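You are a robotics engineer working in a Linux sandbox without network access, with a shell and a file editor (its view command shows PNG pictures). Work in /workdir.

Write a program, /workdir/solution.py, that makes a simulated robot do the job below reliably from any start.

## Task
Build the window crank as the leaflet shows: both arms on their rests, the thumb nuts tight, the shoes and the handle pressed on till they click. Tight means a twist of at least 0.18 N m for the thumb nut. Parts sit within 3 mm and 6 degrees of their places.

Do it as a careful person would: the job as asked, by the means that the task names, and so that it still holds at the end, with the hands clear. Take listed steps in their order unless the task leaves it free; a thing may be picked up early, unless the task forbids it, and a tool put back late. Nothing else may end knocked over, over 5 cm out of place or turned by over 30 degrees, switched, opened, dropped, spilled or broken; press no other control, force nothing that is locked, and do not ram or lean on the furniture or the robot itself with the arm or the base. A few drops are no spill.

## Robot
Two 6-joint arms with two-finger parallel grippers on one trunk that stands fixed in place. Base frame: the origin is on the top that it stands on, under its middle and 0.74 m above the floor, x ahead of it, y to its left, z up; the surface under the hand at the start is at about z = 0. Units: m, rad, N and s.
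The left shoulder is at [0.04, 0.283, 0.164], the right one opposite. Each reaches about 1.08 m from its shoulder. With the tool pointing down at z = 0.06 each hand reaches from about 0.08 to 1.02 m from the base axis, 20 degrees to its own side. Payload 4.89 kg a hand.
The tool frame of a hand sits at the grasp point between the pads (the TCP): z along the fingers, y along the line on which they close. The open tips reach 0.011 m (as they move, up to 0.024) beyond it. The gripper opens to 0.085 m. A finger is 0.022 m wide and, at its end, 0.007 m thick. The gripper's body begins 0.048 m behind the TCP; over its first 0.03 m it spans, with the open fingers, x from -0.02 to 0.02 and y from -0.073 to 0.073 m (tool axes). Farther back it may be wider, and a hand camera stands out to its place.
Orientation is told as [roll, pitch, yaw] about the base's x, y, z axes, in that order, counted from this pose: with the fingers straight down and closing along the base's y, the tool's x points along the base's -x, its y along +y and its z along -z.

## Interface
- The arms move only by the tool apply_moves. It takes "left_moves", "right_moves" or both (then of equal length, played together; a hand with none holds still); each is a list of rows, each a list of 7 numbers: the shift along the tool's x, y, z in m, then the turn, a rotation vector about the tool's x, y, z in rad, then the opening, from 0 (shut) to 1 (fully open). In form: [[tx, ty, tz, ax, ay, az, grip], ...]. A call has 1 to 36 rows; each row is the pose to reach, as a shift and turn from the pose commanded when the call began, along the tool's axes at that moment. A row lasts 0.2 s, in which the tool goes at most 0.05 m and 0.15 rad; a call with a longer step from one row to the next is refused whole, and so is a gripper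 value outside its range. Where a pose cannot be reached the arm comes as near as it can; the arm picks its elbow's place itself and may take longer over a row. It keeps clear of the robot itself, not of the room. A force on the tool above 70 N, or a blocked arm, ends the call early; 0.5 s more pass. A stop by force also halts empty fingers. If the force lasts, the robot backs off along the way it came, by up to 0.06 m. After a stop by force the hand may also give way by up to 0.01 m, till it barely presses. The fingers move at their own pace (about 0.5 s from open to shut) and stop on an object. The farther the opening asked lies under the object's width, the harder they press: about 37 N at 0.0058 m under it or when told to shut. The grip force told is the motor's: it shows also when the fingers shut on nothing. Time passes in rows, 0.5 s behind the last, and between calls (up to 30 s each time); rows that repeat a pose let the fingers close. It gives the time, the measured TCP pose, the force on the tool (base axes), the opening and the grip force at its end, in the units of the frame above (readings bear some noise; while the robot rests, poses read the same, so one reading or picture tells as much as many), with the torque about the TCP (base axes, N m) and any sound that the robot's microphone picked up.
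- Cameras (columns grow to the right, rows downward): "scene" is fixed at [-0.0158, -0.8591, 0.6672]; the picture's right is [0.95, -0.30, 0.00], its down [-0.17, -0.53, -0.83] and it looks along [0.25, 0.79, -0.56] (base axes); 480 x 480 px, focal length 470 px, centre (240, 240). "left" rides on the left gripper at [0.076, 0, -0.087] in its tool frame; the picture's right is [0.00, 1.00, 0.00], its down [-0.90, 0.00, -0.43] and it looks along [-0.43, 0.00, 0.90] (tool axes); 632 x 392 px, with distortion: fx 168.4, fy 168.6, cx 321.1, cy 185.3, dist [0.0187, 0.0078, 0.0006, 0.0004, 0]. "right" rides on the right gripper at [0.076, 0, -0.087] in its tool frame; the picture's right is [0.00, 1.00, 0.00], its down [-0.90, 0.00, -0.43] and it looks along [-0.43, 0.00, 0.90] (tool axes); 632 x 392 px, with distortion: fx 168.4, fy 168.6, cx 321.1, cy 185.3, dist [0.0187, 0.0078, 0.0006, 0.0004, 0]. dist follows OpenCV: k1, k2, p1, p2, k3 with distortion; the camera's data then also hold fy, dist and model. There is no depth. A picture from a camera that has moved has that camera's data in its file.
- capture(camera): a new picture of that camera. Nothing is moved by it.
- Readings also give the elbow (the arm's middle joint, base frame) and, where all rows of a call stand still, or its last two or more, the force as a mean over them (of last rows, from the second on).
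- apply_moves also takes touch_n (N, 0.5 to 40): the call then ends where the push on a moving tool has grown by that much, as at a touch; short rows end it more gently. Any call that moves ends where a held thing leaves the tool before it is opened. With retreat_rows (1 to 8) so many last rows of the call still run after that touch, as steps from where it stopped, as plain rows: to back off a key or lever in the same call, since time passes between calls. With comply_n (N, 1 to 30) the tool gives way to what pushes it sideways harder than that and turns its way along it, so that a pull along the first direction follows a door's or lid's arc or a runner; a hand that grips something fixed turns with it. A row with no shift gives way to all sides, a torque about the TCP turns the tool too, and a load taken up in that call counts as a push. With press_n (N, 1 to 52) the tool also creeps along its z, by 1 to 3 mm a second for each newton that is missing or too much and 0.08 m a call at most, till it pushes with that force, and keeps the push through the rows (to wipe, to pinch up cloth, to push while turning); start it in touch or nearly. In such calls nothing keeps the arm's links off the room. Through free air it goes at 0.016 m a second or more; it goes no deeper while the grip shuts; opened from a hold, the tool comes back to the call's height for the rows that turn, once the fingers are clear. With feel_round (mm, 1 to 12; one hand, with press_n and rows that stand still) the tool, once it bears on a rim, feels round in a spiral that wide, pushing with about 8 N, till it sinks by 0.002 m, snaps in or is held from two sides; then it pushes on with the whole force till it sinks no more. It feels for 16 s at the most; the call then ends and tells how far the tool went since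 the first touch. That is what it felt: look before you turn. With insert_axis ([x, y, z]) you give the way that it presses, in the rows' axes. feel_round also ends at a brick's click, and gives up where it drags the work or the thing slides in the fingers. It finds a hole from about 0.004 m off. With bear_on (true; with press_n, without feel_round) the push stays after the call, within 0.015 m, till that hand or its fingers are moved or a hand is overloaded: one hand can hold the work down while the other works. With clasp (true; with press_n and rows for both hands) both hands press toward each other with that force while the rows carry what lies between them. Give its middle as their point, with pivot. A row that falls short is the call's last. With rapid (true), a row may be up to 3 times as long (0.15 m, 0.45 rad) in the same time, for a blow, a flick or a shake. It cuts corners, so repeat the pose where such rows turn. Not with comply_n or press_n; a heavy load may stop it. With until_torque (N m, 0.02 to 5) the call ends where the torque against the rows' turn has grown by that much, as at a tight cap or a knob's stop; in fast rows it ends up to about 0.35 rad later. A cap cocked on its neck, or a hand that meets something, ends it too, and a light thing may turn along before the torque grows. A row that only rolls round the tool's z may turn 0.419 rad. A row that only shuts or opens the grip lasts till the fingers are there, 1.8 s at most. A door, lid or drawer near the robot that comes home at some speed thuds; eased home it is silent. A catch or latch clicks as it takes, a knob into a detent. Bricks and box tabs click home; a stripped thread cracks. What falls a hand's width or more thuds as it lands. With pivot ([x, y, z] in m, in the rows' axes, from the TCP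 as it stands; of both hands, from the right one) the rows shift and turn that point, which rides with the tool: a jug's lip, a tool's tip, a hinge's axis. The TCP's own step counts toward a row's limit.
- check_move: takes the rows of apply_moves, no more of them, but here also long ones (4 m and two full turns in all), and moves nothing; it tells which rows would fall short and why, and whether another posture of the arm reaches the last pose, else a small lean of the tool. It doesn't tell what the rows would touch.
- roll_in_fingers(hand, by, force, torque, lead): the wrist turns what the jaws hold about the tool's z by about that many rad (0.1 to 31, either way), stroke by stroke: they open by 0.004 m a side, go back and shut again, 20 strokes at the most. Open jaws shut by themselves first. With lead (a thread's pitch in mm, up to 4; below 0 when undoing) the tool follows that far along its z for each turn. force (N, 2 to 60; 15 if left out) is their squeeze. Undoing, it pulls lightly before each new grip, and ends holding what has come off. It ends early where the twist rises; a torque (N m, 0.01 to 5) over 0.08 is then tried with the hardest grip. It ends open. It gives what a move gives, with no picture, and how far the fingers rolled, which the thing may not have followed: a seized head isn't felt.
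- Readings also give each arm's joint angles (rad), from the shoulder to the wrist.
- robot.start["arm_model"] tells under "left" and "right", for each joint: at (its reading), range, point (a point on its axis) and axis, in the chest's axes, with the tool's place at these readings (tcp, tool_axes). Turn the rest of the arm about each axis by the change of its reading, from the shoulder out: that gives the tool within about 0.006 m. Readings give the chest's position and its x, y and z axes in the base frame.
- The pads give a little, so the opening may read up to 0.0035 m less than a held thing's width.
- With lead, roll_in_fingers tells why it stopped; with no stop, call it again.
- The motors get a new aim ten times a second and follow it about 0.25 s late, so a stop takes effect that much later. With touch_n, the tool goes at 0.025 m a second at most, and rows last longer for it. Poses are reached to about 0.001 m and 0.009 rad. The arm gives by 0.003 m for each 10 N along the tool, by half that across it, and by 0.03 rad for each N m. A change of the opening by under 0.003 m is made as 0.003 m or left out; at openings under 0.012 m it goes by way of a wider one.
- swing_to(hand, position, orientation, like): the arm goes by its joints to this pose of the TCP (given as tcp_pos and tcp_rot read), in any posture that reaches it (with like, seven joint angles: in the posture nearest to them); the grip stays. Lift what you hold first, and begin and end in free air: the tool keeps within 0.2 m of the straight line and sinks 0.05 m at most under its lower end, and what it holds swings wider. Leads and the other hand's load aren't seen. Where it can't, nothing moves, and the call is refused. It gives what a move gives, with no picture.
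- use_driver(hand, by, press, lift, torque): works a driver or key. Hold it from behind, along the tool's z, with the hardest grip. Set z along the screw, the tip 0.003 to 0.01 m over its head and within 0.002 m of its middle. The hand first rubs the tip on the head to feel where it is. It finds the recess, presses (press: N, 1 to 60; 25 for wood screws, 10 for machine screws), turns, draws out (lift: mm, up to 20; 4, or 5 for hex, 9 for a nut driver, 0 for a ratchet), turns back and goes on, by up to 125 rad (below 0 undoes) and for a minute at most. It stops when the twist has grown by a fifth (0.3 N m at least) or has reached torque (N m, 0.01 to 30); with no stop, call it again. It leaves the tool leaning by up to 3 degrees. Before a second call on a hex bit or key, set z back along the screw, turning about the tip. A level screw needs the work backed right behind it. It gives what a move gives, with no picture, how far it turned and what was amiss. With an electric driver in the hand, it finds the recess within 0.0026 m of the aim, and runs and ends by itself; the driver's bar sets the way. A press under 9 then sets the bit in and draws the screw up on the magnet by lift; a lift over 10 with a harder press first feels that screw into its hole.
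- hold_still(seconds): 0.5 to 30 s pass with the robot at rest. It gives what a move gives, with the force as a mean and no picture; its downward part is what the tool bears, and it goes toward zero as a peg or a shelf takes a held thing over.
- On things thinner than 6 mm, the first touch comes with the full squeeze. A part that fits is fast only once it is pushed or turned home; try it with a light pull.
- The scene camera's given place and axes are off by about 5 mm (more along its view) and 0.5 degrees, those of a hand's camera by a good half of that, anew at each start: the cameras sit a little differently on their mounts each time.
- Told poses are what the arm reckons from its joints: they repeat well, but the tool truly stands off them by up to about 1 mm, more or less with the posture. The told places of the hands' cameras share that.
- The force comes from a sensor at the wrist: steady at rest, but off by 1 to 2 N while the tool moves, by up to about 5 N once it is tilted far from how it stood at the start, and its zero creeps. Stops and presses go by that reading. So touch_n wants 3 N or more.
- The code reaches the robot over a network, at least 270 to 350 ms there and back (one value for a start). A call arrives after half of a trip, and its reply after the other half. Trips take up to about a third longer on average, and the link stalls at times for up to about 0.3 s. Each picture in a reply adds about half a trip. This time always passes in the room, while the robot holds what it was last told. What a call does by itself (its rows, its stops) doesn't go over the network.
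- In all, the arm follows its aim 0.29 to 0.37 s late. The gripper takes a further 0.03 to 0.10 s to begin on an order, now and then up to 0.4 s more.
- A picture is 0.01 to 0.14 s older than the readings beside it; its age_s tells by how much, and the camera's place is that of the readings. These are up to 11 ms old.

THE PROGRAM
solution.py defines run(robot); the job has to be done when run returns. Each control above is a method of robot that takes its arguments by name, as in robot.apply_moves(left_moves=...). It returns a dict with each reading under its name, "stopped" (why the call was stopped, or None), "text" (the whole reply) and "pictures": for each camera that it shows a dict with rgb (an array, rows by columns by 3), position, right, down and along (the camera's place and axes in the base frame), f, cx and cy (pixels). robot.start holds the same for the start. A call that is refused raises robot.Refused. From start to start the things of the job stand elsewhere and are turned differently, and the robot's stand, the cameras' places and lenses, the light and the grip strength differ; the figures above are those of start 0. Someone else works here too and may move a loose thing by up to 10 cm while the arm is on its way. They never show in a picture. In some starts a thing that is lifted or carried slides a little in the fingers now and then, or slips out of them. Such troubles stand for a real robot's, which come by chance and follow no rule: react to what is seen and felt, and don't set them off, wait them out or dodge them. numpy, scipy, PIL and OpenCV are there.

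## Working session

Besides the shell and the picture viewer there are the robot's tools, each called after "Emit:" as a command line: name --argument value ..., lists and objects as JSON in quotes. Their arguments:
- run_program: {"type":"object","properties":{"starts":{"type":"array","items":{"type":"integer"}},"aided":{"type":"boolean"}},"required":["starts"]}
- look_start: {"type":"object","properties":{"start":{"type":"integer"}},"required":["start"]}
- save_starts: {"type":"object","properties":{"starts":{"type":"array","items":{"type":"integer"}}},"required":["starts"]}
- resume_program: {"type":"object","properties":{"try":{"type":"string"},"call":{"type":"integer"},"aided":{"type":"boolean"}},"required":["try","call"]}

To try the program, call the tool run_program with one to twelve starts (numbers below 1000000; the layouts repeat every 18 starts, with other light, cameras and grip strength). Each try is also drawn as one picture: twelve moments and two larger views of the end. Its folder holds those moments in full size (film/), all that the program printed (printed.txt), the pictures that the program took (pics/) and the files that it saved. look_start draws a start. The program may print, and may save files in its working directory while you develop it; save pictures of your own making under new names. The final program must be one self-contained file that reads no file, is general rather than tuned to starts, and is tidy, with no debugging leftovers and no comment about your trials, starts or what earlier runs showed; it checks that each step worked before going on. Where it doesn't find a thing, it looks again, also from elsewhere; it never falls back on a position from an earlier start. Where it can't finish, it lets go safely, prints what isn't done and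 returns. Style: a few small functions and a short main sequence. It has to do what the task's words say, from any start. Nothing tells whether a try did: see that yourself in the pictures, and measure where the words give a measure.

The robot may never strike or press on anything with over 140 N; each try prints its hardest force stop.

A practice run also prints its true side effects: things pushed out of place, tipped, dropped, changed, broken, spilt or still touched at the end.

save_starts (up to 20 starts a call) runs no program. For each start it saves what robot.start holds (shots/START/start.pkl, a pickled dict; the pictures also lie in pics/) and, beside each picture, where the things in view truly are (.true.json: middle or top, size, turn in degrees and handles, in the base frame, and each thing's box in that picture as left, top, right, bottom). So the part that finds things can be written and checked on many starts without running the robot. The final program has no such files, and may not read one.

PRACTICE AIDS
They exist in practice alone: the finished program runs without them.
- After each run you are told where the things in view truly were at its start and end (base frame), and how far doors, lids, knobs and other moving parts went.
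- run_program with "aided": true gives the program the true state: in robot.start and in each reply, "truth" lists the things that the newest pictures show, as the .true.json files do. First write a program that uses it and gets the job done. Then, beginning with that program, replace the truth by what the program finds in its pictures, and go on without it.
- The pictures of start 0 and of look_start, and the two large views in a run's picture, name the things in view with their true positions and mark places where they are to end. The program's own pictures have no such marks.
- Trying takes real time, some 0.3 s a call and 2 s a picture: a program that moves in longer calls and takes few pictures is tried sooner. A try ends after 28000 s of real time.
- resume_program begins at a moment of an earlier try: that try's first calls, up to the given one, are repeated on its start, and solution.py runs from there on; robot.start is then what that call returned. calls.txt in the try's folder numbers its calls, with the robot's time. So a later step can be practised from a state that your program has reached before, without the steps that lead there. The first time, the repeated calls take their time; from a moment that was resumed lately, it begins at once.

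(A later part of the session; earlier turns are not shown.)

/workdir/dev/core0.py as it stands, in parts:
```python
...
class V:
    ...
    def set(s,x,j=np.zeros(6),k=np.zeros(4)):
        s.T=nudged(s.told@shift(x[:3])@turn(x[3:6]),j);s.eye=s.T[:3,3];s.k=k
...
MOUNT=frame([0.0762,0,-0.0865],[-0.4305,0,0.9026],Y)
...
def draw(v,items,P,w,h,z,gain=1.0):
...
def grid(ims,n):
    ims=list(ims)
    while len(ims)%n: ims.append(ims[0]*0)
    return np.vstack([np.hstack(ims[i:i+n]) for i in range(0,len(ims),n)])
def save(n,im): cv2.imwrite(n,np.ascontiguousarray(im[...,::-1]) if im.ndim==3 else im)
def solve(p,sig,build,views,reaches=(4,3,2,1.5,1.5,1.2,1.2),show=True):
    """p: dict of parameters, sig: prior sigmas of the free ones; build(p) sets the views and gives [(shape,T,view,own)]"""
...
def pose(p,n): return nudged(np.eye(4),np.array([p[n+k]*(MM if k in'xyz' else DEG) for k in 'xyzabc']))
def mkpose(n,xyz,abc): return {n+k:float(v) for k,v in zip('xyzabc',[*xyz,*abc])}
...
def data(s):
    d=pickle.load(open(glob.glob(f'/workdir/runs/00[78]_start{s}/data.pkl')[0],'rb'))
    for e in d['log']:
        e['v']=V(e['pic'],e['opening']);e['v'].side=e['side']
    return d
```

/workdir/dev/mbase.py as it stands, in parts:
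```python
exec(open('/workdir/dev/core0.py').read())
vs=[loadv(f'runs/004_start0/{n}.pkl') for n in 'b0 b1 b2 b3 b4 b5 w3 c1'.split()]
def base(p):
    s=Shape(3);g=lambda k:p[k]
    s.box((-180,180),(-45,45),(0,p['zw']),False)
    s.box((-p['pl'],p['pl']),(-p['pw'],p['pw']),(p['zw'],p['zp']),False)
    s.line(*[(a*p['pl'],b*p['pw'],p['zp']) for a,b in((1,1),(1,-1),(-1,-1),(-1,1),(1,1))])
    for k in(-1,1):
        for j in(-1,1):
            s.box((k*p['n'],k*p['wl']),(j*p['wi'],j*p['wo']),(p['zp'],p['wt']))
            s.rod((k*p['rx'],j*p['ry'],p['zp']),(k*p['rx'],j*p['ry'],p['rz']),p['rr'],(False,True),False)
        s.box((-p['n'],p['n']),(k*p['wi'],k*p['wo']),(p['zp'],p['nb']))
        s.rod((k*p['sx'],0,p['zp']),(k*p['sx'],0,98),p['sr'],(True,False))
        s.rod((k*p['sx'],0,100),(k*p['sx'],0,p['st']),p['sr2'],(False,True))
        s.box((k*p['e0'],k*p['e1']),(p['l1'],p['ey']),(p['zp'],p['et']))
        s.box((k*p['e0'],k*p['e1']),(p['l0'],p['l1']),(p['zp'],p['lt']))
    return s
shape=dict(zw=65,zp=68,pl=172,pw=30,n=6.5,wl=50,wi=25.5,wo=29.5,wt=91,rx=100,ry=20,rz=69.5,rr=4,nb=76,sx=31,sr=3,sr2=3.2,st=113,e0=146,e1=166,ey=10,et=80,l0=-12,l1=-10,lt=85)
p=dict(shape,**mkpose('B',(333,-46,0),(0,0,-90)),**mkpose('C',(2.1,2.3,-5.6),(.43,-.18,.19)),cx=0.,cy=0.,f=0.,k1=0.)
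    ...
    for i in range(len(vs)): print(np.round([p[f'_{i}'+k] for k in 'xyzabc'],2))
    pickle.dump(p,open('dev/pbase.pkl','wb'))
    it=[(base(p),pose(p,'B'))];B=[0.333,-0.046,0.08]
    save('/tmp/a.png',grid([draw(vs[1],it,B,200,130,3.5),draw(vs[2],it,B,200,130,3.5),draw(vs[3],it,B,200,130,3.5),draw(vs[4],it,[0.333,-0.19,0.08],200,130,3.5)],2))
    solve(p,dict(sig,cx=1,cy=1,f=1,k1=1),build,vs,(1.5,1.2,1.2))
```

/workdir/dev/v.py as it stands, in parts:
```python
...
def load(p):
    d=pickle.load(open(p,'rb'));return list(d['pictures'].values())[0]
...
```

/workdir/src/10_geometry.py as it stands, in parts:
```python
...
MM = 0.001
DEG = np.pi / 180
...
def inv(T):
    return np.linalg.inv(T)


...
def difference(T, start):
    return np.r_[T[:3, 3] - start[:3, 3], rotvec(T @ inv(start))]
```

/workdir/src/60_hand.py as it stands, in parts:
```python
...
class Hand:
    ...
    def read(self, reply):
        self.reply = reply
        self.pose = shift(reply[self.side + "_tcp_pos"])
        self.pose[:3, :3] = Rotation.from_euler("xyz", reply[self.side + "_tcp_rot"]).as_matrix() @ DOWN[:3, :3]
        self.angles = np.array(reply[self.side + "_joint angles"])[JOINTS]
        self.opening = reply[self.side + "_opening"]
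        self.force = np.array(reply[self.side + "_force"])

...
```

View /workdir/start0/pics/000_scene.png

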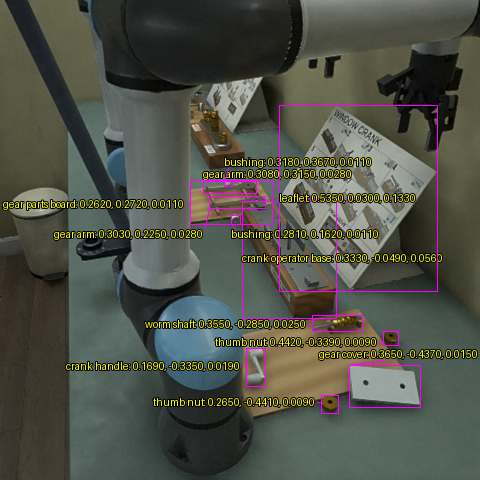

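```bash
cd /workdir && cat > dev/sheet.py <<'E'
exec(open('/workdir/dev/core0.py').read())
import sys
name=sys.argv[1];w,h,z=map(float,sys.argv[2:5]);n=int(sys.argv[5]);ims=[]
for s in map(int,sys.argv[6:]):
    d=data(s)
    for e in d['log']:
        if isinstance(e['tag'],tuple) and e['tag'][0]==name:
            v=e['v'];im=draw(v,[],e['tag'][1],w,h,z,1.0).copy()
            g=110/np.median(v.rgb[:200]);im=np.clip(im*min(g,2),0,255).astype(np.uint8)
            cv2.putText(im,str(s),(2,12),0,.4,(255,255,0));ims.append(im)
save('/tmp/a.png',grid(ims,n))
E
python3 dev/sheet.py 'gear arm' 170 150 2 4 18 19 23 && python3 - <<'E'
import pickle
d=pickle.load(open('/workdir/runs/007_start18/data.pkl','rb'))
for t in d['truth']: print(t)
E
```

```text
{'name': 'crank operator base', 'centre': [0.333, -0.049, 0.056], 'size': [0.36, 0.09, 0.113], 'yaw': -90.0, 'tilt': 0, 'foot_top_z': [0.0, 0.113]}
{'name': 'bushing', 'centre': [0.281, 0.162, 0.011], 'size': [0.021, 0.021, 0.012], 'yaw': 177.0, 'tilt': 90, 'foot_top_z': [0.0, 0.021]}
{'name': 'gear arm', 'centre': [0.308, 0.315, 0.028], 'size': [0.157, 0.043, 0.014], 'yaw': 177.0, 'tilt': 0, 'foot_top_z': [0.021, 0.035]}
{'name': 'bushing', 'centre': [0.318, 0.367, 0.011], 'size': [0.021, 0.021, 0.012], 'yaw': -97.0, 'tilt': 36, 'foot_top_z': [0.0, 0.023]}
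{'name': 'gear arm', 'centre': [0.303, 0.225, 0.028], 'size': [0.157, 0.043, 0.014], 'yaw': 177.0, 'tilt': 0, 'foot_top_z': [0.021, 0.035]}
{'name': 'worm shaft', 'centre': [0.355, -0.285, 0.025], 'size': [0.016, 0.016, 0.102], 'yaw': -90.0, 'tilt': 90, 'foot_top_z': [0.017, 0.033]}
{'name': 'gear cover', 'centre': [0.365, -0.437, 0.015], 'size': [0.112, 0.058, 0.018], 'yaw': 161.0, 'tilt': 17, 'foot_top_z': [-0.007, 0.036]}
{'name': 'thumb nut', 'centre': [0.265, -0.441, 0.009], 'size': [0.025, 0.025, 0.017], 'yaw': 176.0, 'tilt': 0, 'foot_top_z': [0.0, 0.017]}
{'name': 'thumb nut', 'centre': [0.442, -0.339, 0.009], 'size': [0.025, 0.025, 0.017], 'yaw': -85.0, 'tilt': 0, 'foot_top_z': [0.0, 0.017]}
{'name': 'crank handle', 'centre': [0.169, -0.335, 0.019], 'size': [0.019, 0.072, 0.046], 'yaw': -21.0, 'tilt': 90, 'foot_top_z': [0.009, 0.028]}
{'name': 'leaflet', 'centre': [0.535, 0.03, 0.133], 'size': [0.42, 0.193, 0.265], 'yaw': -89.0, 'tilt': 0, 'foot_top_z': [0.0, 0.265]}
{'name': 'gear parts board', 'centre': [0.262, 0.272, 0.011], 'size': [0.18, 0.29, 0.021], 'yaw': -93.0, 'tilt': 0, 'foot_top_z': [0.0, 0.021]}
{'name': 'worm parts board', 'centre': [0.28, -0.335, 0.013], 'size': [0.18, 0.29, 0.026], 'yaw': -90.0, 'tilt': 0, 'foot_top_z': [0.0, 0.026]}
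{'name': 'slide shoe', 'centre': [0.129, 0.294, 0.016], 'size': [0.018, 0.018, 0.014], 'yaw': 75.0, 'tilt': 0, 'foot_top_z': [0.009, 0.023]}
{'name': 'slide shoe', 'centre': [0.12, 0.19, 0.016], 'size': [0.018, 0.018, 0.014], 'yaw': 132.0, 'tilt': 0, 'foot_top_z': [0.009, 0.023]}
{'name': 'faucet body', 'centre': [0.35, 0.64, 0.071], 'size': [0.3, 0.12, 0.142], 'yaw': -90.0, 'tilt': 0, 'foot_top_z': [0.0, 0.142]}
{'name': 'basil pizza slice', 'centre': [0.285, -0.8, 0.021], 'size': [0.112, 0.046, 0.021], 'yaw': -93.0, 'tilt': 0, 'foot_top_z': [0.01, 0.031]}
{'name': 'olive pizza slice', 'centre': [0.2, -0.8, 0.021], 'size': [0.112, 0.046, 0.021], 'yaw': -90.0, 'tilt': 0, 'foot_top_z': [0.01, 0.031]}
{'name': 'bushing', 'centre': [0.233, 0.132, 0.011], 'size': [0.021, 0.021, 0.012], 'yaw': -113.0, 'tilt': 90, 'foot_top_z': [-0.001, 0.023]}
{'name': 'bushing', 'centre': [0.225, 0.121, 0.011], 'size': [0.021, 0.021, 0.012], 'yaw': -126.0, 'tilt': 90, 'foot_top_z': [-0.004, 0.026]}
{'name': 'serving board', 'centre': [0.2, -0.8, 0.005], 'size': [0.15, 0.27, 0.01], 'yaw': -90.0, 'tilt': 0, 'foot_top_z': [0.0, 0.01]}
{'name': 'pepperoni pizza slice', 'centre': [0.115, -0.8, 0.021], 'size': [0.112, 0.046, 0.021], 'yaw': -87.0, 'tilt': 0, 'foot_top_z': [0.01, 0.031]}
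```

View /tmp/a.png

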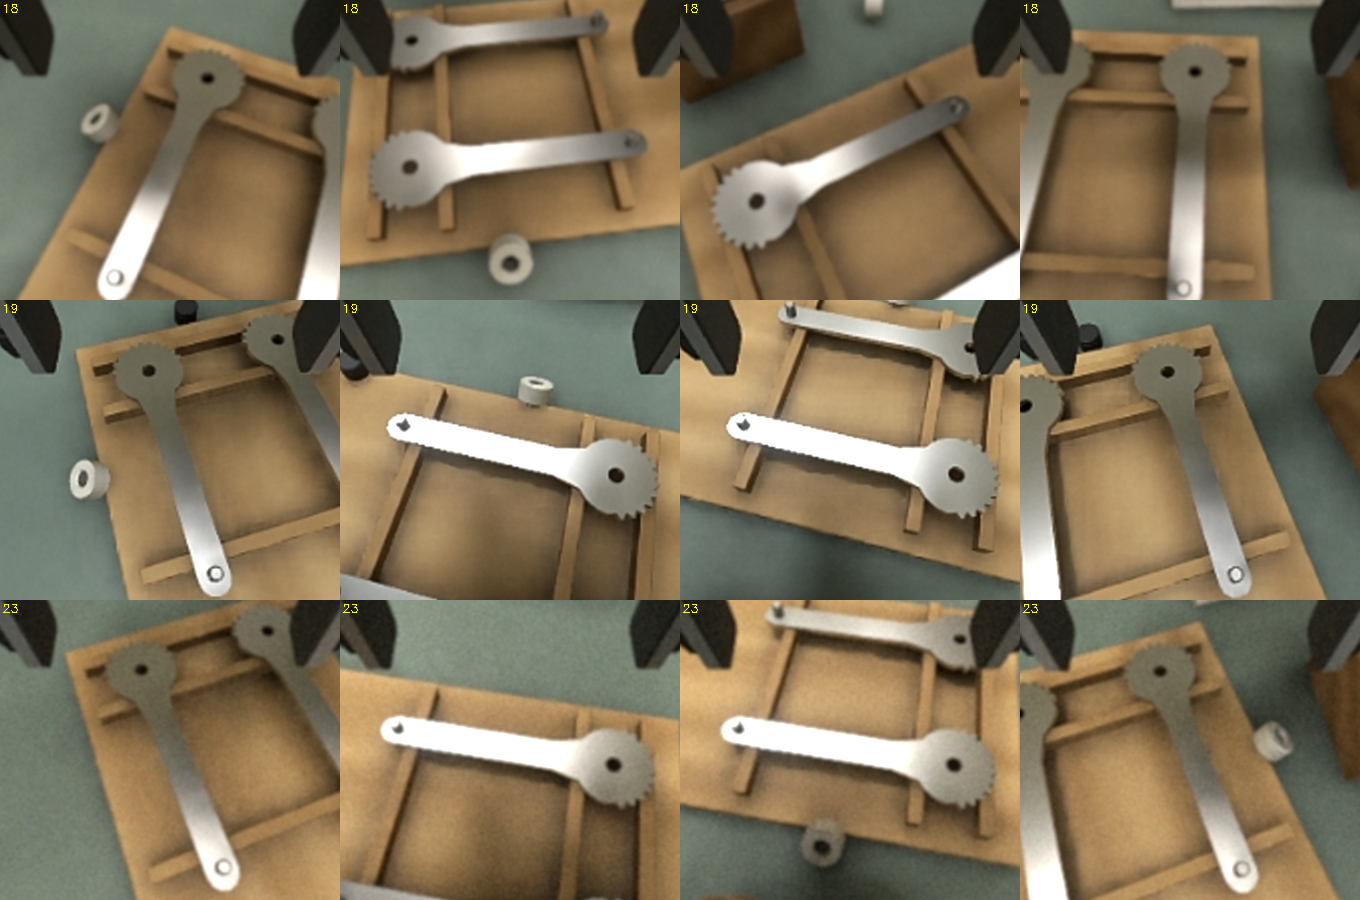

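```bash
cd /workdir && python3 dev/sheet.py 'crank handle' 110 100 3 4 18 19 20 21 22 24 && cp /tmp/a.png /tmp/b.png && python3 dev/sheet.py 'worm shaft' 150 100 3 3 19 20 21 22 25 26 && cp /tmp/a.png /tmp/c.png && python3 dev/sheet.py 'thumb nut' 44 44 4 8 19 20 21 22 24 25 26 27 28 30 
```

```text
(no output)
```

View /tmp/b.png

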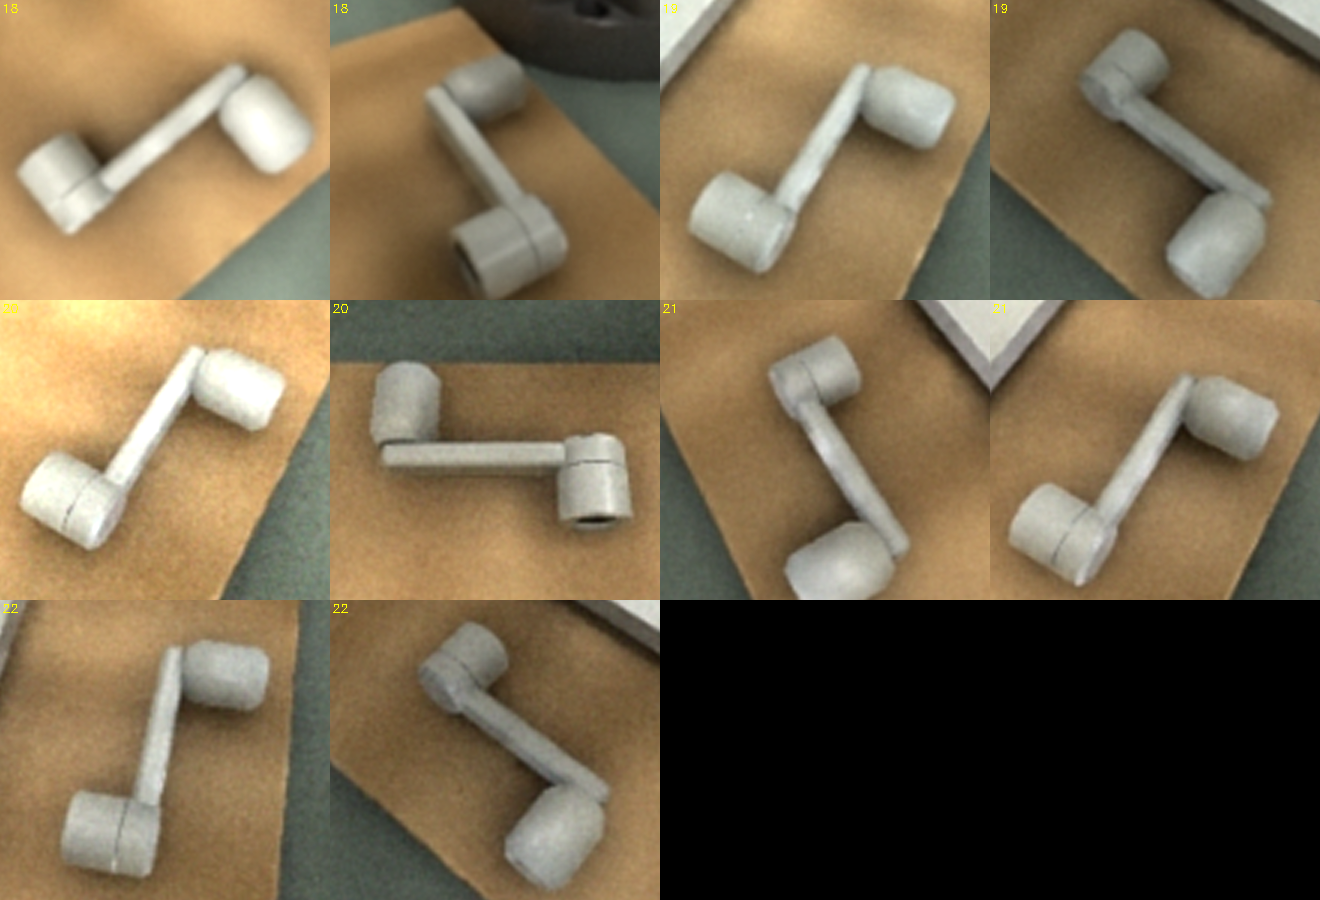

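View /tmp/c.png

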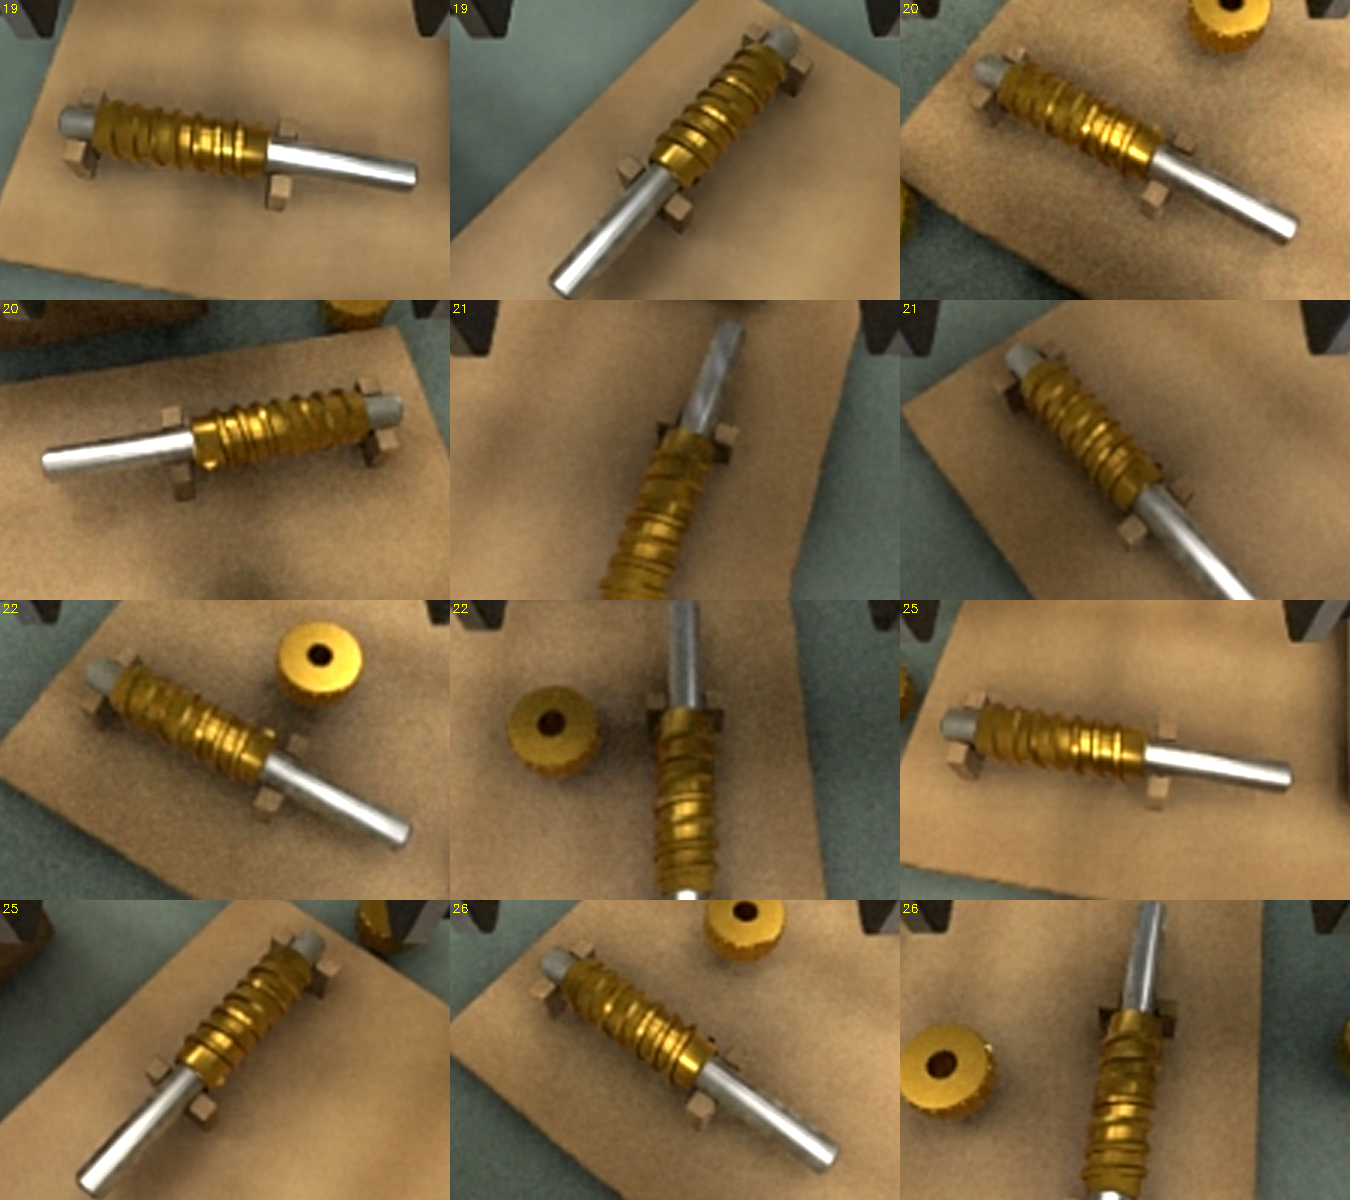

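View /tmp/a.png

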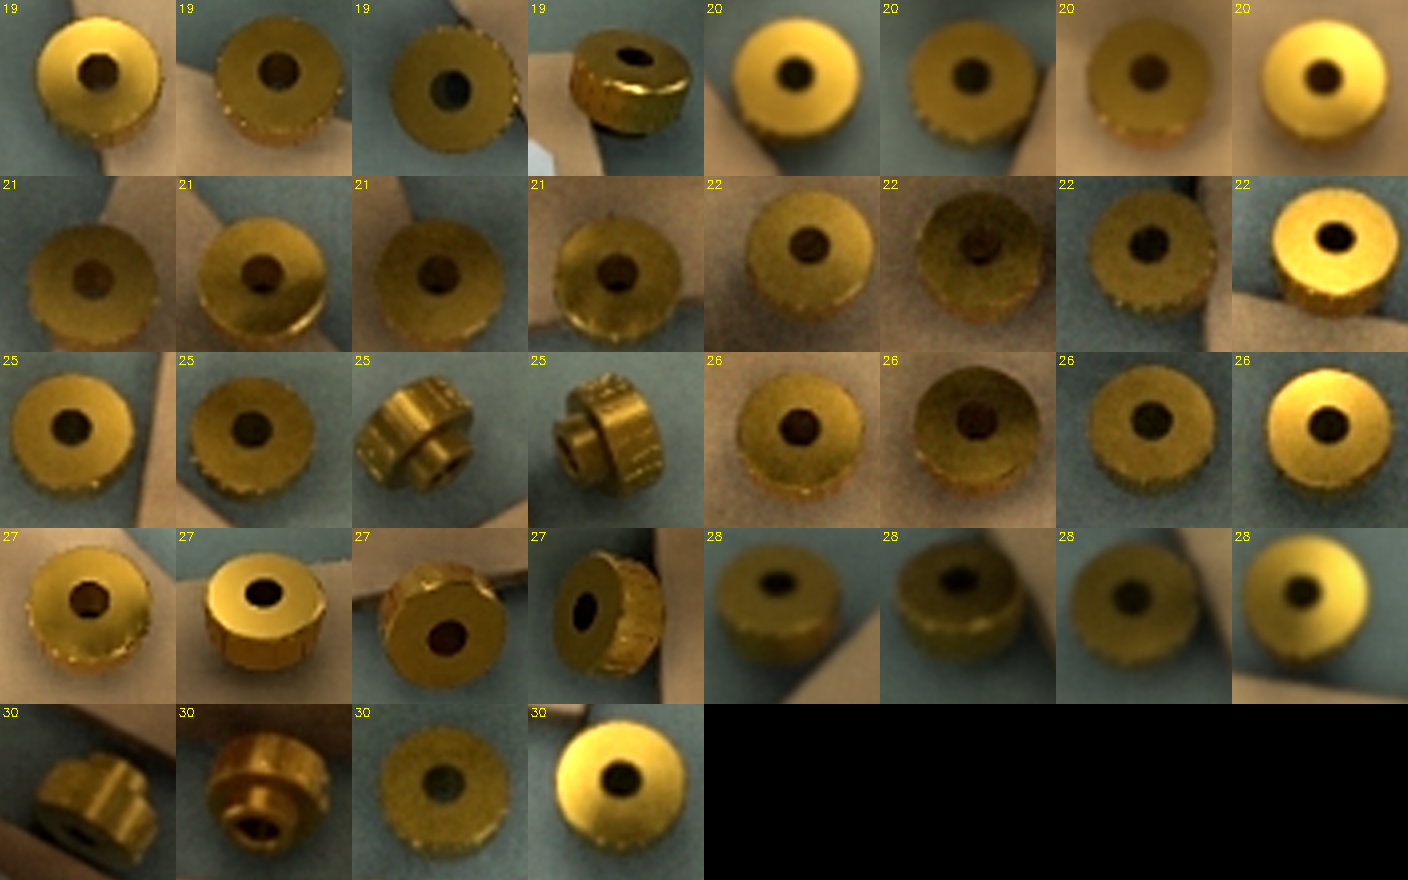

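```bash
cd /workdir && python3 dev/sheet.py 'slide shoe' 36 36 4 10 18 19 20 21 22 23 25 26 27 28 29 30 31 32 33 34 35 && cp /tmp/a.png /tmp/b.png && python3 dev/sheet.py 'gear cover' 140 120 2 5 18 19 20 21 22 25 31 32 34 35 && cp /tmp/a.png /tmp/c.png && python3 dev/sheet.py 'bushing' 36 36 4 10 19 20 21 22 23 25 26 27 28 30 
```

```text
(no output)
```

View /tmp/b.png

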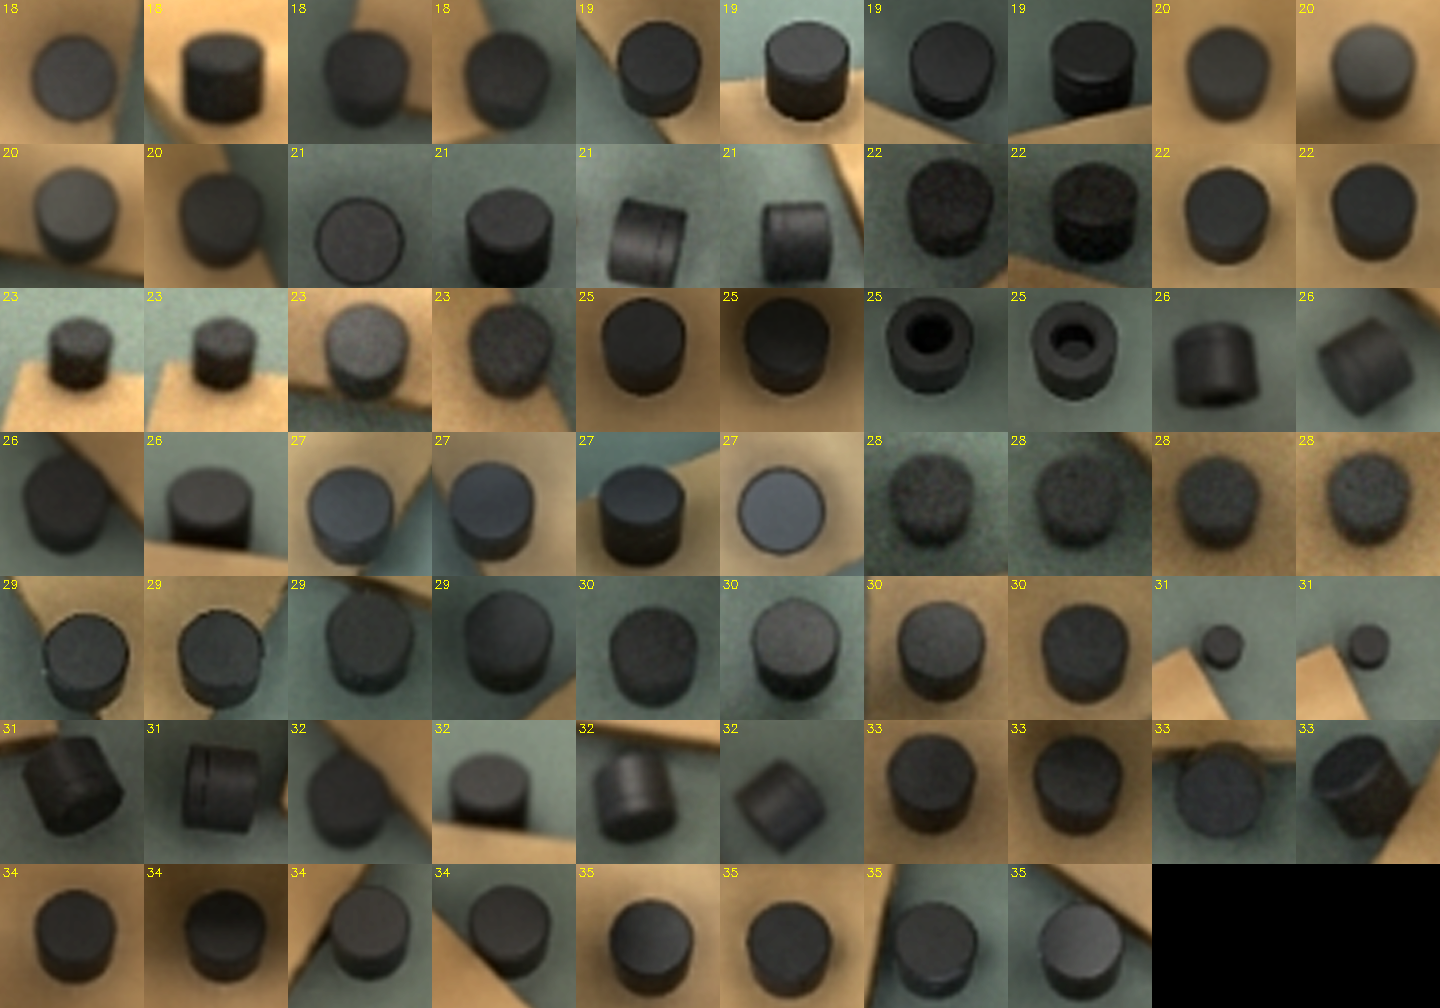

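View /tmp/c.png

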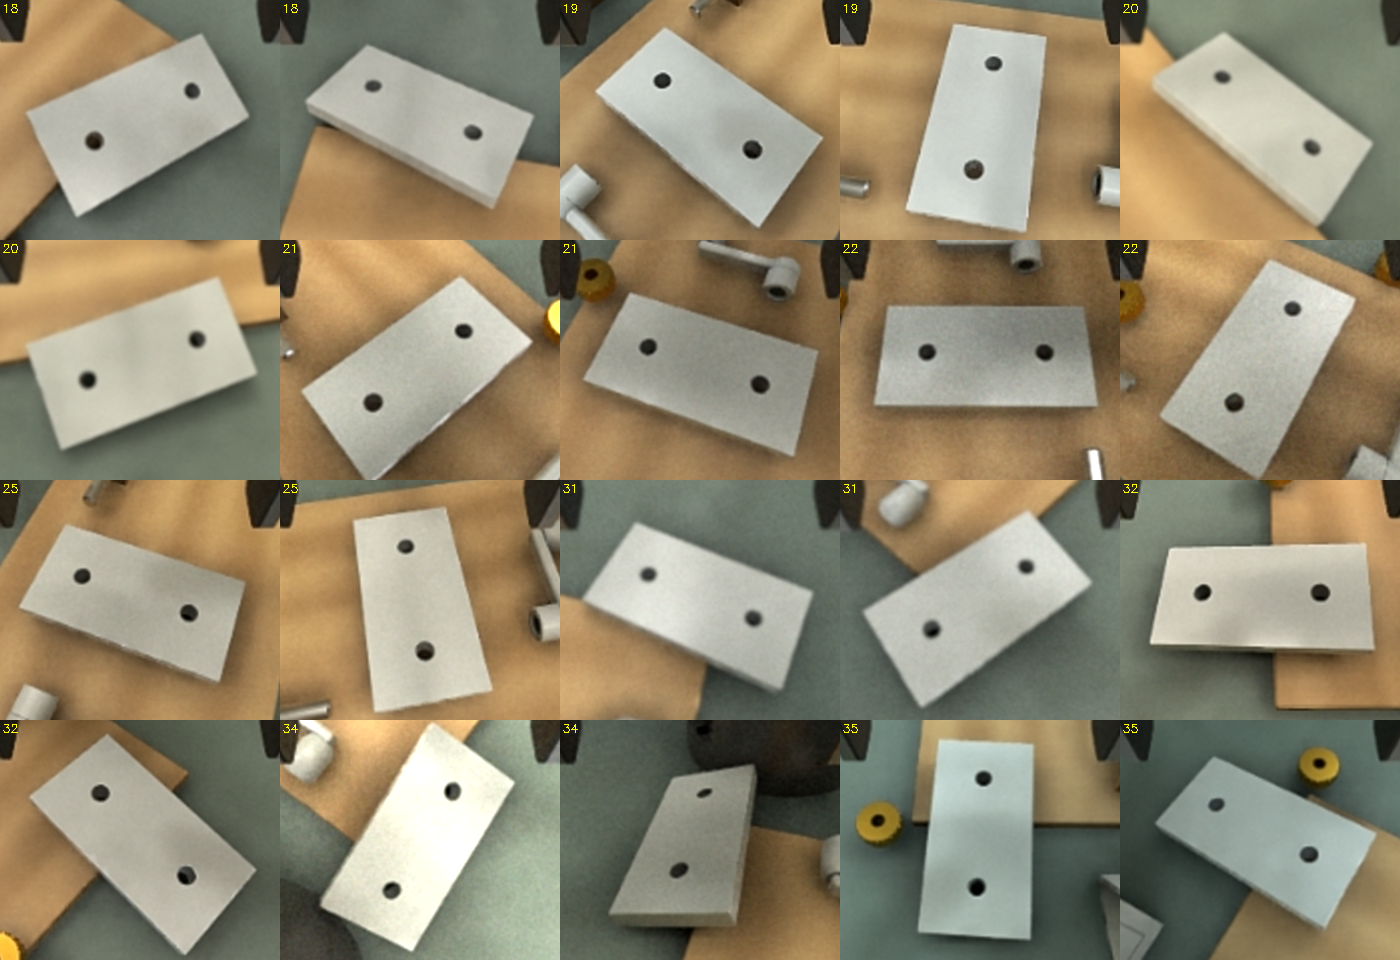

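View /tmp/a.png

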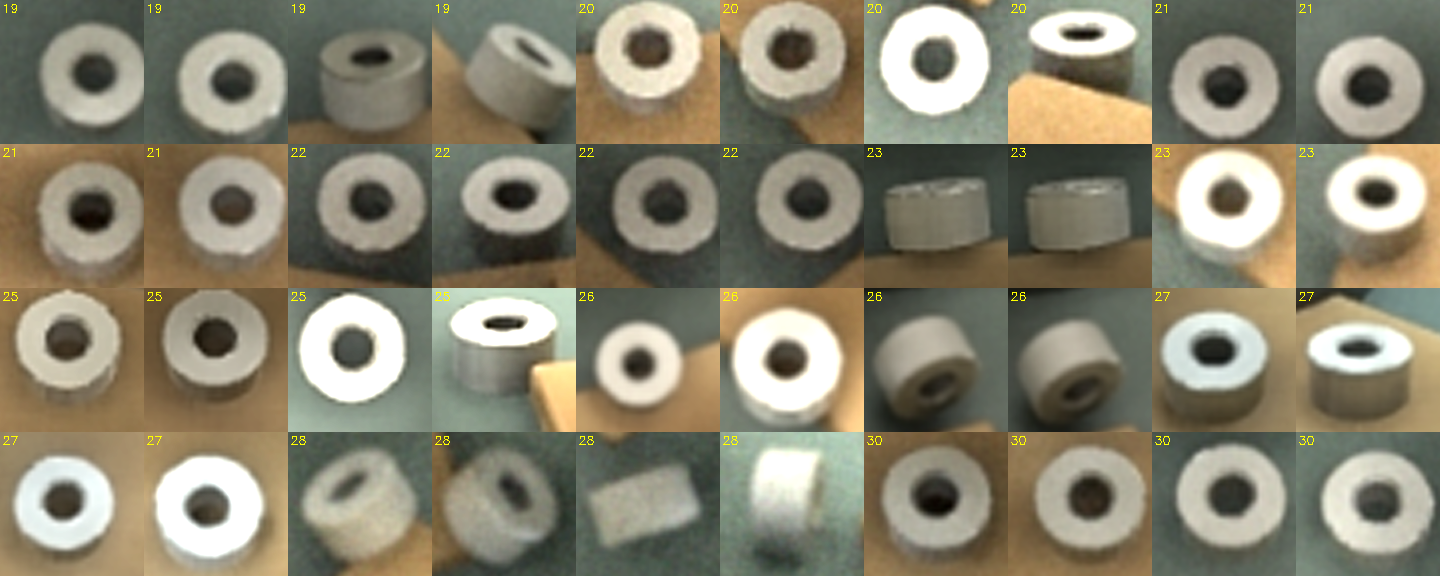

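```bash
cd /workdir && cat > dev/calall.py <<'E'
exec(open('/workdir/dev/core0.py').read())
exec(open('/workdir/dev/mbase.py').read().split("vs=[")[0].split('\n',1)[1])
src=open('/workdir/dev/mbase.py').read()
exec(src[src.index('def base(p)'):src.index('shape=dict')])
pb=pickle.load(open('dev/pbase.pkl','rb'))
print({k:round(v,2) for k,v in pb.items() if not k.startswith('_')})
BASE=base(pb)
out={}
for s in range(18,36):
    d=data(s);b=[t for t in d['truth'] if t['name']=='crank operator base'][0]
    for side in ('left','right'):
        es=[e for e in d['log'] if e['side']==side]
        M=np.array([difference(inv(e['pose'])@e['v'].told,MOUNT) for e in es])
        vs=[e['v'] for e in es if e['tag']=='cal']
        if not vs: continue
        p=dict(**mkpose('B',(b['centre'][0]*1e3,b['centre'][1]*1e3,0),(0,0,b['yaw'])),**mkpose('C',(0,0,0),(0,0,0)))
        p0=dict(p)
        def build(p):
            for v in vs: v.set(np.array([p['C'+k]*(MM if k in'xyz' else DEG) for k in 'xyzabc']),k=np.array([-.5,-.5,0,0]))
            return [(BASE,pose(p,'B'),v,False) for v in vs]
        p=solve(p,dict(Bx=5,By=5,Bc=2,Bz=.5,Ba=.1,Bb=.1,Cx=4,Cy=4,Cz=4,Ca=.5,Cb=.5,Cc=.5),build,vs,(6,4,3,2,1.5,1.5,1.2),show=False)
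        c=vs[0].c
        print(s,side,len(vs),'mount',(M.mean(0)*1e3).round(1),'f',round(c['f'],1),round(c['cx'],1),round(c['cy'],1),'dB',np.round([p['B'+k]-p0['B'+k] for k in 'xyzabc'],2),'C',np.round([p['C'+k] for k in 'xyzabc'],2))
        out[s,side]=p
pickle.dump(out,open('dev/cal.pkl','wb'))
E
python3 dev/calall.py
```

```text
{'zw': 65, 'zp': np.float64(64.93), 'pl': np.float64(172.38), 'pw': np.float64(30.63), 'n': np.float64(5.75), 'wl': np.float64(49.86), 'wi': np.float64(25.86), 'wo': np.float64(30.16), 'wt': np.float64(90.12), 'rx': np.float64(99.89), 'ry': np.float64(20.02), 'rz': np.float64(67.69), 'rr': np.float64(3.03), 'nb': np.float64(75.09), 'sx': np.float64(31.48), 'sr': np.float64(3.83), 'sr2': np.float64(2.9), 'st': np.float64(112.66), 'e0': np.float64(146.55), 'e1': np.float64(167.42), 'ey': np.float64(10.97), 'et': np.float64(77.39), 'l0': np.float64(-12.36), 'l1': np.float64(-12.33), 'lt': np.float64(83.17), 'Bx': np.float64(334.3), 'By': np.float64(-47.91), 'Bz': 0.0, 'Ba': 0.0, 'Bb': 0.0, 'Bc': np.float64(-89.99), 'Cx': np.float64(1.31), 'Cy': np.float64(2.45), 'Cz': np.float64(-6.28), 'Ca': np.float64(0.34), 'Cb': np.float64(-0.17), 'Cc': np.float64(0.21), 'cx': 0.0, 'cy': 0.0, 'f': 0.0, 'k1': 0.0}
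18 left 4 mount [ 0.   0.1 -0.1  0.2  0.3 -0.2] f 168.4 321.1 185.3 dB [ 0.18  0.77  0.18 -0.06  0.01  0.11] C [-0.15  0.61  2.21 -0.25  0.39 -0.13]
18 right 4 mount [ 0.1 -0.1 -0.1  0.7  0.5 -0.8] f 168.4 321.1 185.3 dB [-0.38  1.04 -0.13 -0.05  0.12 -0.3 ] C [ 0.99 -0.98 -2.84 -0.03 -0.28  0.21]
19 left 4 mount [ 0.1  0.1 -0.2  0.2 -0.3 -0.7] f 168.4 321.1 185.3 dB [ 0.2   0.96  0.6  -0.12  0.08  0.15] C [ 3.14  2.23  1.01 -0.    0.03 -0.21]
19 right 4 mount [ 0.1 -0.2 -0.  -0.7 -0.2 -0.9] f 168.4 321.1 185.3 dB [ 0.75 -0.3  -0.   -0.01  0.12  0.02] C [ 1.81 -0.59 -0.97 -0.17  0.2  -0.08]
20 left 4 mount [-0.   0.  -0.  -0.5  0.1 -0.5] f 168.4 321.1 185.3 dB [ 0.01  0.76  0.2  -0.04  0.1  -0.08] C [ 0.6  -3.61  0.14 -0.22 -0.16  0.4 ]
20 right 4 mount [ 0.2 -0.1  0.  -0.6 -0.   0.1] f 168.4 321.1 185.3 dB [ 0.1   0.13 -0.13  0.    0.02 -0.41] C [ 1.42  0.17 -0.3   0.04 -0.19  0.45]
21 left 4 mount [ 1.5  0.   0.6  0.1  0.  -0.9] f 168.4 321.1 185.3 dB [ 0.34  0.3  -0.02 -0.09  0.05  0.21] C [-0.08  5.79  2.5   0.27  0.14  0.22]
21 right 4 mount [ 0.1 -0.2  0.1 -0.1  0.1 -1.1] f 168.4 321.1 185.3 dB [ 0.59 -0.64 -0.83  0.03 -0.01  0.27] C [ 2.08 -0.27  1.3   0.08  0.29  0.17]
22 left 4 mount [ 0.1 -0.1 -0.1 -0.2 -0.  -0.7] f 168.4 321.1 185.3 dB [ 0.17 -0.26  0.83 -0.04  0.08  0.38] C [ 1.73 -0.55  0.22  0.15  0.35 -0.68]
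22 right 4 mount [ 0.1  0.1 -0.  -0.1  0.9 -0.5] f 168.4 321.1 185.3 dB [-0.32  0.23 -0.36 -0.09  0.06 -0.52] C [-0.31 -1.51 -0.55  0.03  0.15  0.15]
23 left 4 mount [ 0.1 -0.  -0.2 -0.1  0.  -0.6] f 168.4 321.1 185.3 dB [-0.46  0.38 -0.55  0.03 -0.06 -0.24] C [-0.3  -1.47 -3.51  0.05  0.12 -0.24]
23 right 4 mount [ 0.   0.  -0.1  0.6 -0.1 -0.8] f 168.4 321.1 185.3 dB [-0.33  0.52  0.22  0.05 -0.02 -0.29] C [ 1.02 -1.46 -0.79  0.22  0.05  0.09]
24 left 4 mount [ 0.1  0.  -0.1  0.8  0.7  2.8] f 168.4 321.1 185.3 dB [-0.35 -0.25  0.35 -0.12 -0.01  0.85] C [ 1.98 -1.29 -1.11 -0.05  0.17 -0.45]
24 right 4 mount [ 0.2  0.  -0.1  0.4 -0.1  2.7] f 168.4 321.1 185.3 dB [-0.64  0.77  0.67 -0.05  0.04  0.44] C [ 1.2   1.28 -3.19  0.05  0.06 -0.15]
25 left 4 mount [ 0.   0.2 -0.1  0.1  0.2  0.6] f 168.4 321.1 185.3 dB [ 0.26  0.55  0.16 -0.07  0.08 -0.13] C [-1.96 -2.3  -1.39  0.2   0.24 -0.33]
25 right 4 mount [ 0.  -0.1 -0.1  0.1 -0.1  0.7] f 168.4 321.1 185.3 dB [-0.   -0.36  0.18 -0.07  0.06 -0.87] C [-4.21  0.44 -3.91  0.07  0.25  0.36]
26 left 4 mount [ 0.3 -0.  -0.2 -0.2 -0.2  2.5] f 168.4 321.1 185.3 dB [-0.25  0.44 -0.38 -0.1   0.02 -0.68] C [ 0.71 -0.97 -0.05 -0.03  0.06 -0.13]
26 right 4 mount [ 0.2 -0.1 -0.   0.3  0.4  2.7] f 168.4 321.1 185.3 dB [ 0.04 -0.7  -0.04 -0.12 -0.01 -0.66] C [-1.89  0.49  1.99 -0.12  0.01  0.11]
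27 left 4 mount [ 0.   0.1 -0.1  0.2 -0.6 -0.1] f 168.4 321.1 185.3 dB [ 0.72 -0.33 -0.29 -0.03  0.06 -0.03] C [-0.96  0.71 -4.27  0.18  0.3  -0.17]
27 right 4 mount [ 0.2  0.1 -0.1  0.   0.5  0.2] f 168.4 321.1 185.3 dB [-0.01 -0.48 -0.8  -0.07  0.09 -0.08] C [-2.34  2.92  2.72  0.67  0.07 -0.22]
28 left 4 mount [ 0.2  0.2 -0.  -0.1 -0.  -0.5] f 168.4 321.1 185.3 dB [ 0.    0.08 -0.08  0.   -0.02 -0.06] C [-0.93 -1.04 -2.01 -0.25  0.06 -0.01]
28 right 4 mount [-0.  -0.1 -0.1 -0.4  0.7 -0.2] f 168.4 321.1 185.3 dB [-0.2   0.17  0.   -0.01  0.07 -0.11] C [-2.75 -1.71  0.06  0.25  0.    0.35]
29 left 4 mount [-0.1  0.1 -0.2  0.4  0.  -0.5] f 168.4 321.1 185.3 dB [ 0.81 -0.36  0.33 -0.07 -0.03  0.14] C [ 1.31  3.1  -0.89  0.09  0.06  0.12]
29 right 4 mount [ 0.1 -0.  -0.1  0.4  0.  -0.5] f 168.4 321.1 185.3 dB [-0.07 -0.89 -0.15 -0.02 -0.08 -0.19] C [ 1.32 -1.32  5.69  0.07 -0.12  0.25]
30 left 4 mount [ 0.2  0.  -0.1  0.2  0.1  0.4] f 168.4 321.1 185.3 dB [-1.15 -0.86  0.66 -0.05 -0.    0.01] C [ 1.24  3.17 -3.76  0.34  0.07 -0.07]
30 right 4 mount [ 0.1 -0.   0.1 -0.1  0.4  0.4] f 168.4 321.1 185.3 dB [-0.25  0.42  0.83  0.02  0.11 -0.18] C [0.86 1.22 3.63 0.12 0.01 0.74]
31 left 4 mount [ 0.3  0.  -0.2  0.1 -0.3  0.2] f 168.4 321.1 185.3 dB [-0.89 -1.09  0.1  -0.1  -0.07 -0.46] C [-0.13 -1.76  5.52  0.01 -0.05  0.17]
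31 right 4 mount [ 0.   0.1 -0.1  0.6  0.4 -0.2] f 168.4 321.1 185.3 dB [-0.74  0.14  0.41 -0.03  0.14  0.75] C [-0.43  2.87 -2.2   0.44  0.19 -0.47]
32 left 4 mount [ 0.1  0.3 -0.2  0.   0.5 -0.6] f 168.4 321.1 185.3 dB [-0.5   0.59  0.54 -0.11 -0.04  0.59] C [-0.55 -1.42  3.41  0.03  0.27  0.05]
32 right 4 mount [ 0.1 -0.  -0.1 -0.3  0.4 -1.3] f 168.4 321.1 185.3 dB [-0.19  0.39  0.05 -0.03  0.08 -0.47] C [-1.01  1.5  -5.29 -0.32 -0.61  0.72]
33 left 4 mount [ 0.2  0.1  0.   0.1  0.1 -1. ] f 168.4 321.1 185.3 dB [ 0.38 -0.24  0.05 -0.07  0.06 -0.65] C [ 3.44  1.24  5.07  0.08 -0.14  0.07]
33 right 4 mount [ 0.2  0.1  0.   0.1  0.3 -1.1] f 168.4 321.1 185.3 dB [-0.47  0.04  0.   -0.05  0.04 -0.67] C [-0.14 -0.8   4.36  0.43 -0.36  0.42]
34 left 4 mount [-0.  -0.1 -0.1  0.4  0.3 -1. ] f 168.4 321.1 185.3 dB [-0.49 -0.12  0.11 -0.12  0.06  0.67] C [ 0.46  0.06 -6.5   0.13  0.25 -0.25]
34 right 4 mount [ 0.1 -0.1  0.  -0.4  0.1 -0.5] f 168.4 321.1 185.3 dB [-0.55  0.67 -0.1  -0.09  0.11  0.57] C [-1.14 -0.99 -1.04  0.14 -0.05  0.09]
35 left 4 mount [ 0.3  0.  -0.2  0.3  0.1 -0.2] f 168.4 321.1 185.3 dB [ 0.02 -0.08 -0.01  0.04  0.08  0.28] C [ 0.12 -2.05 -7.22  0.27  0.12 -0.36]
35 right 4 mount [-0.   0.1  0.   0.2  0.3 -0.1] f 168.4 321.1 185.3 dB [ 0.42  0.5   0.08  0.06  0.06 -0.51] C [ 1.22  3.38 -2.25  0.02 -0.53  0.5 ]
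```

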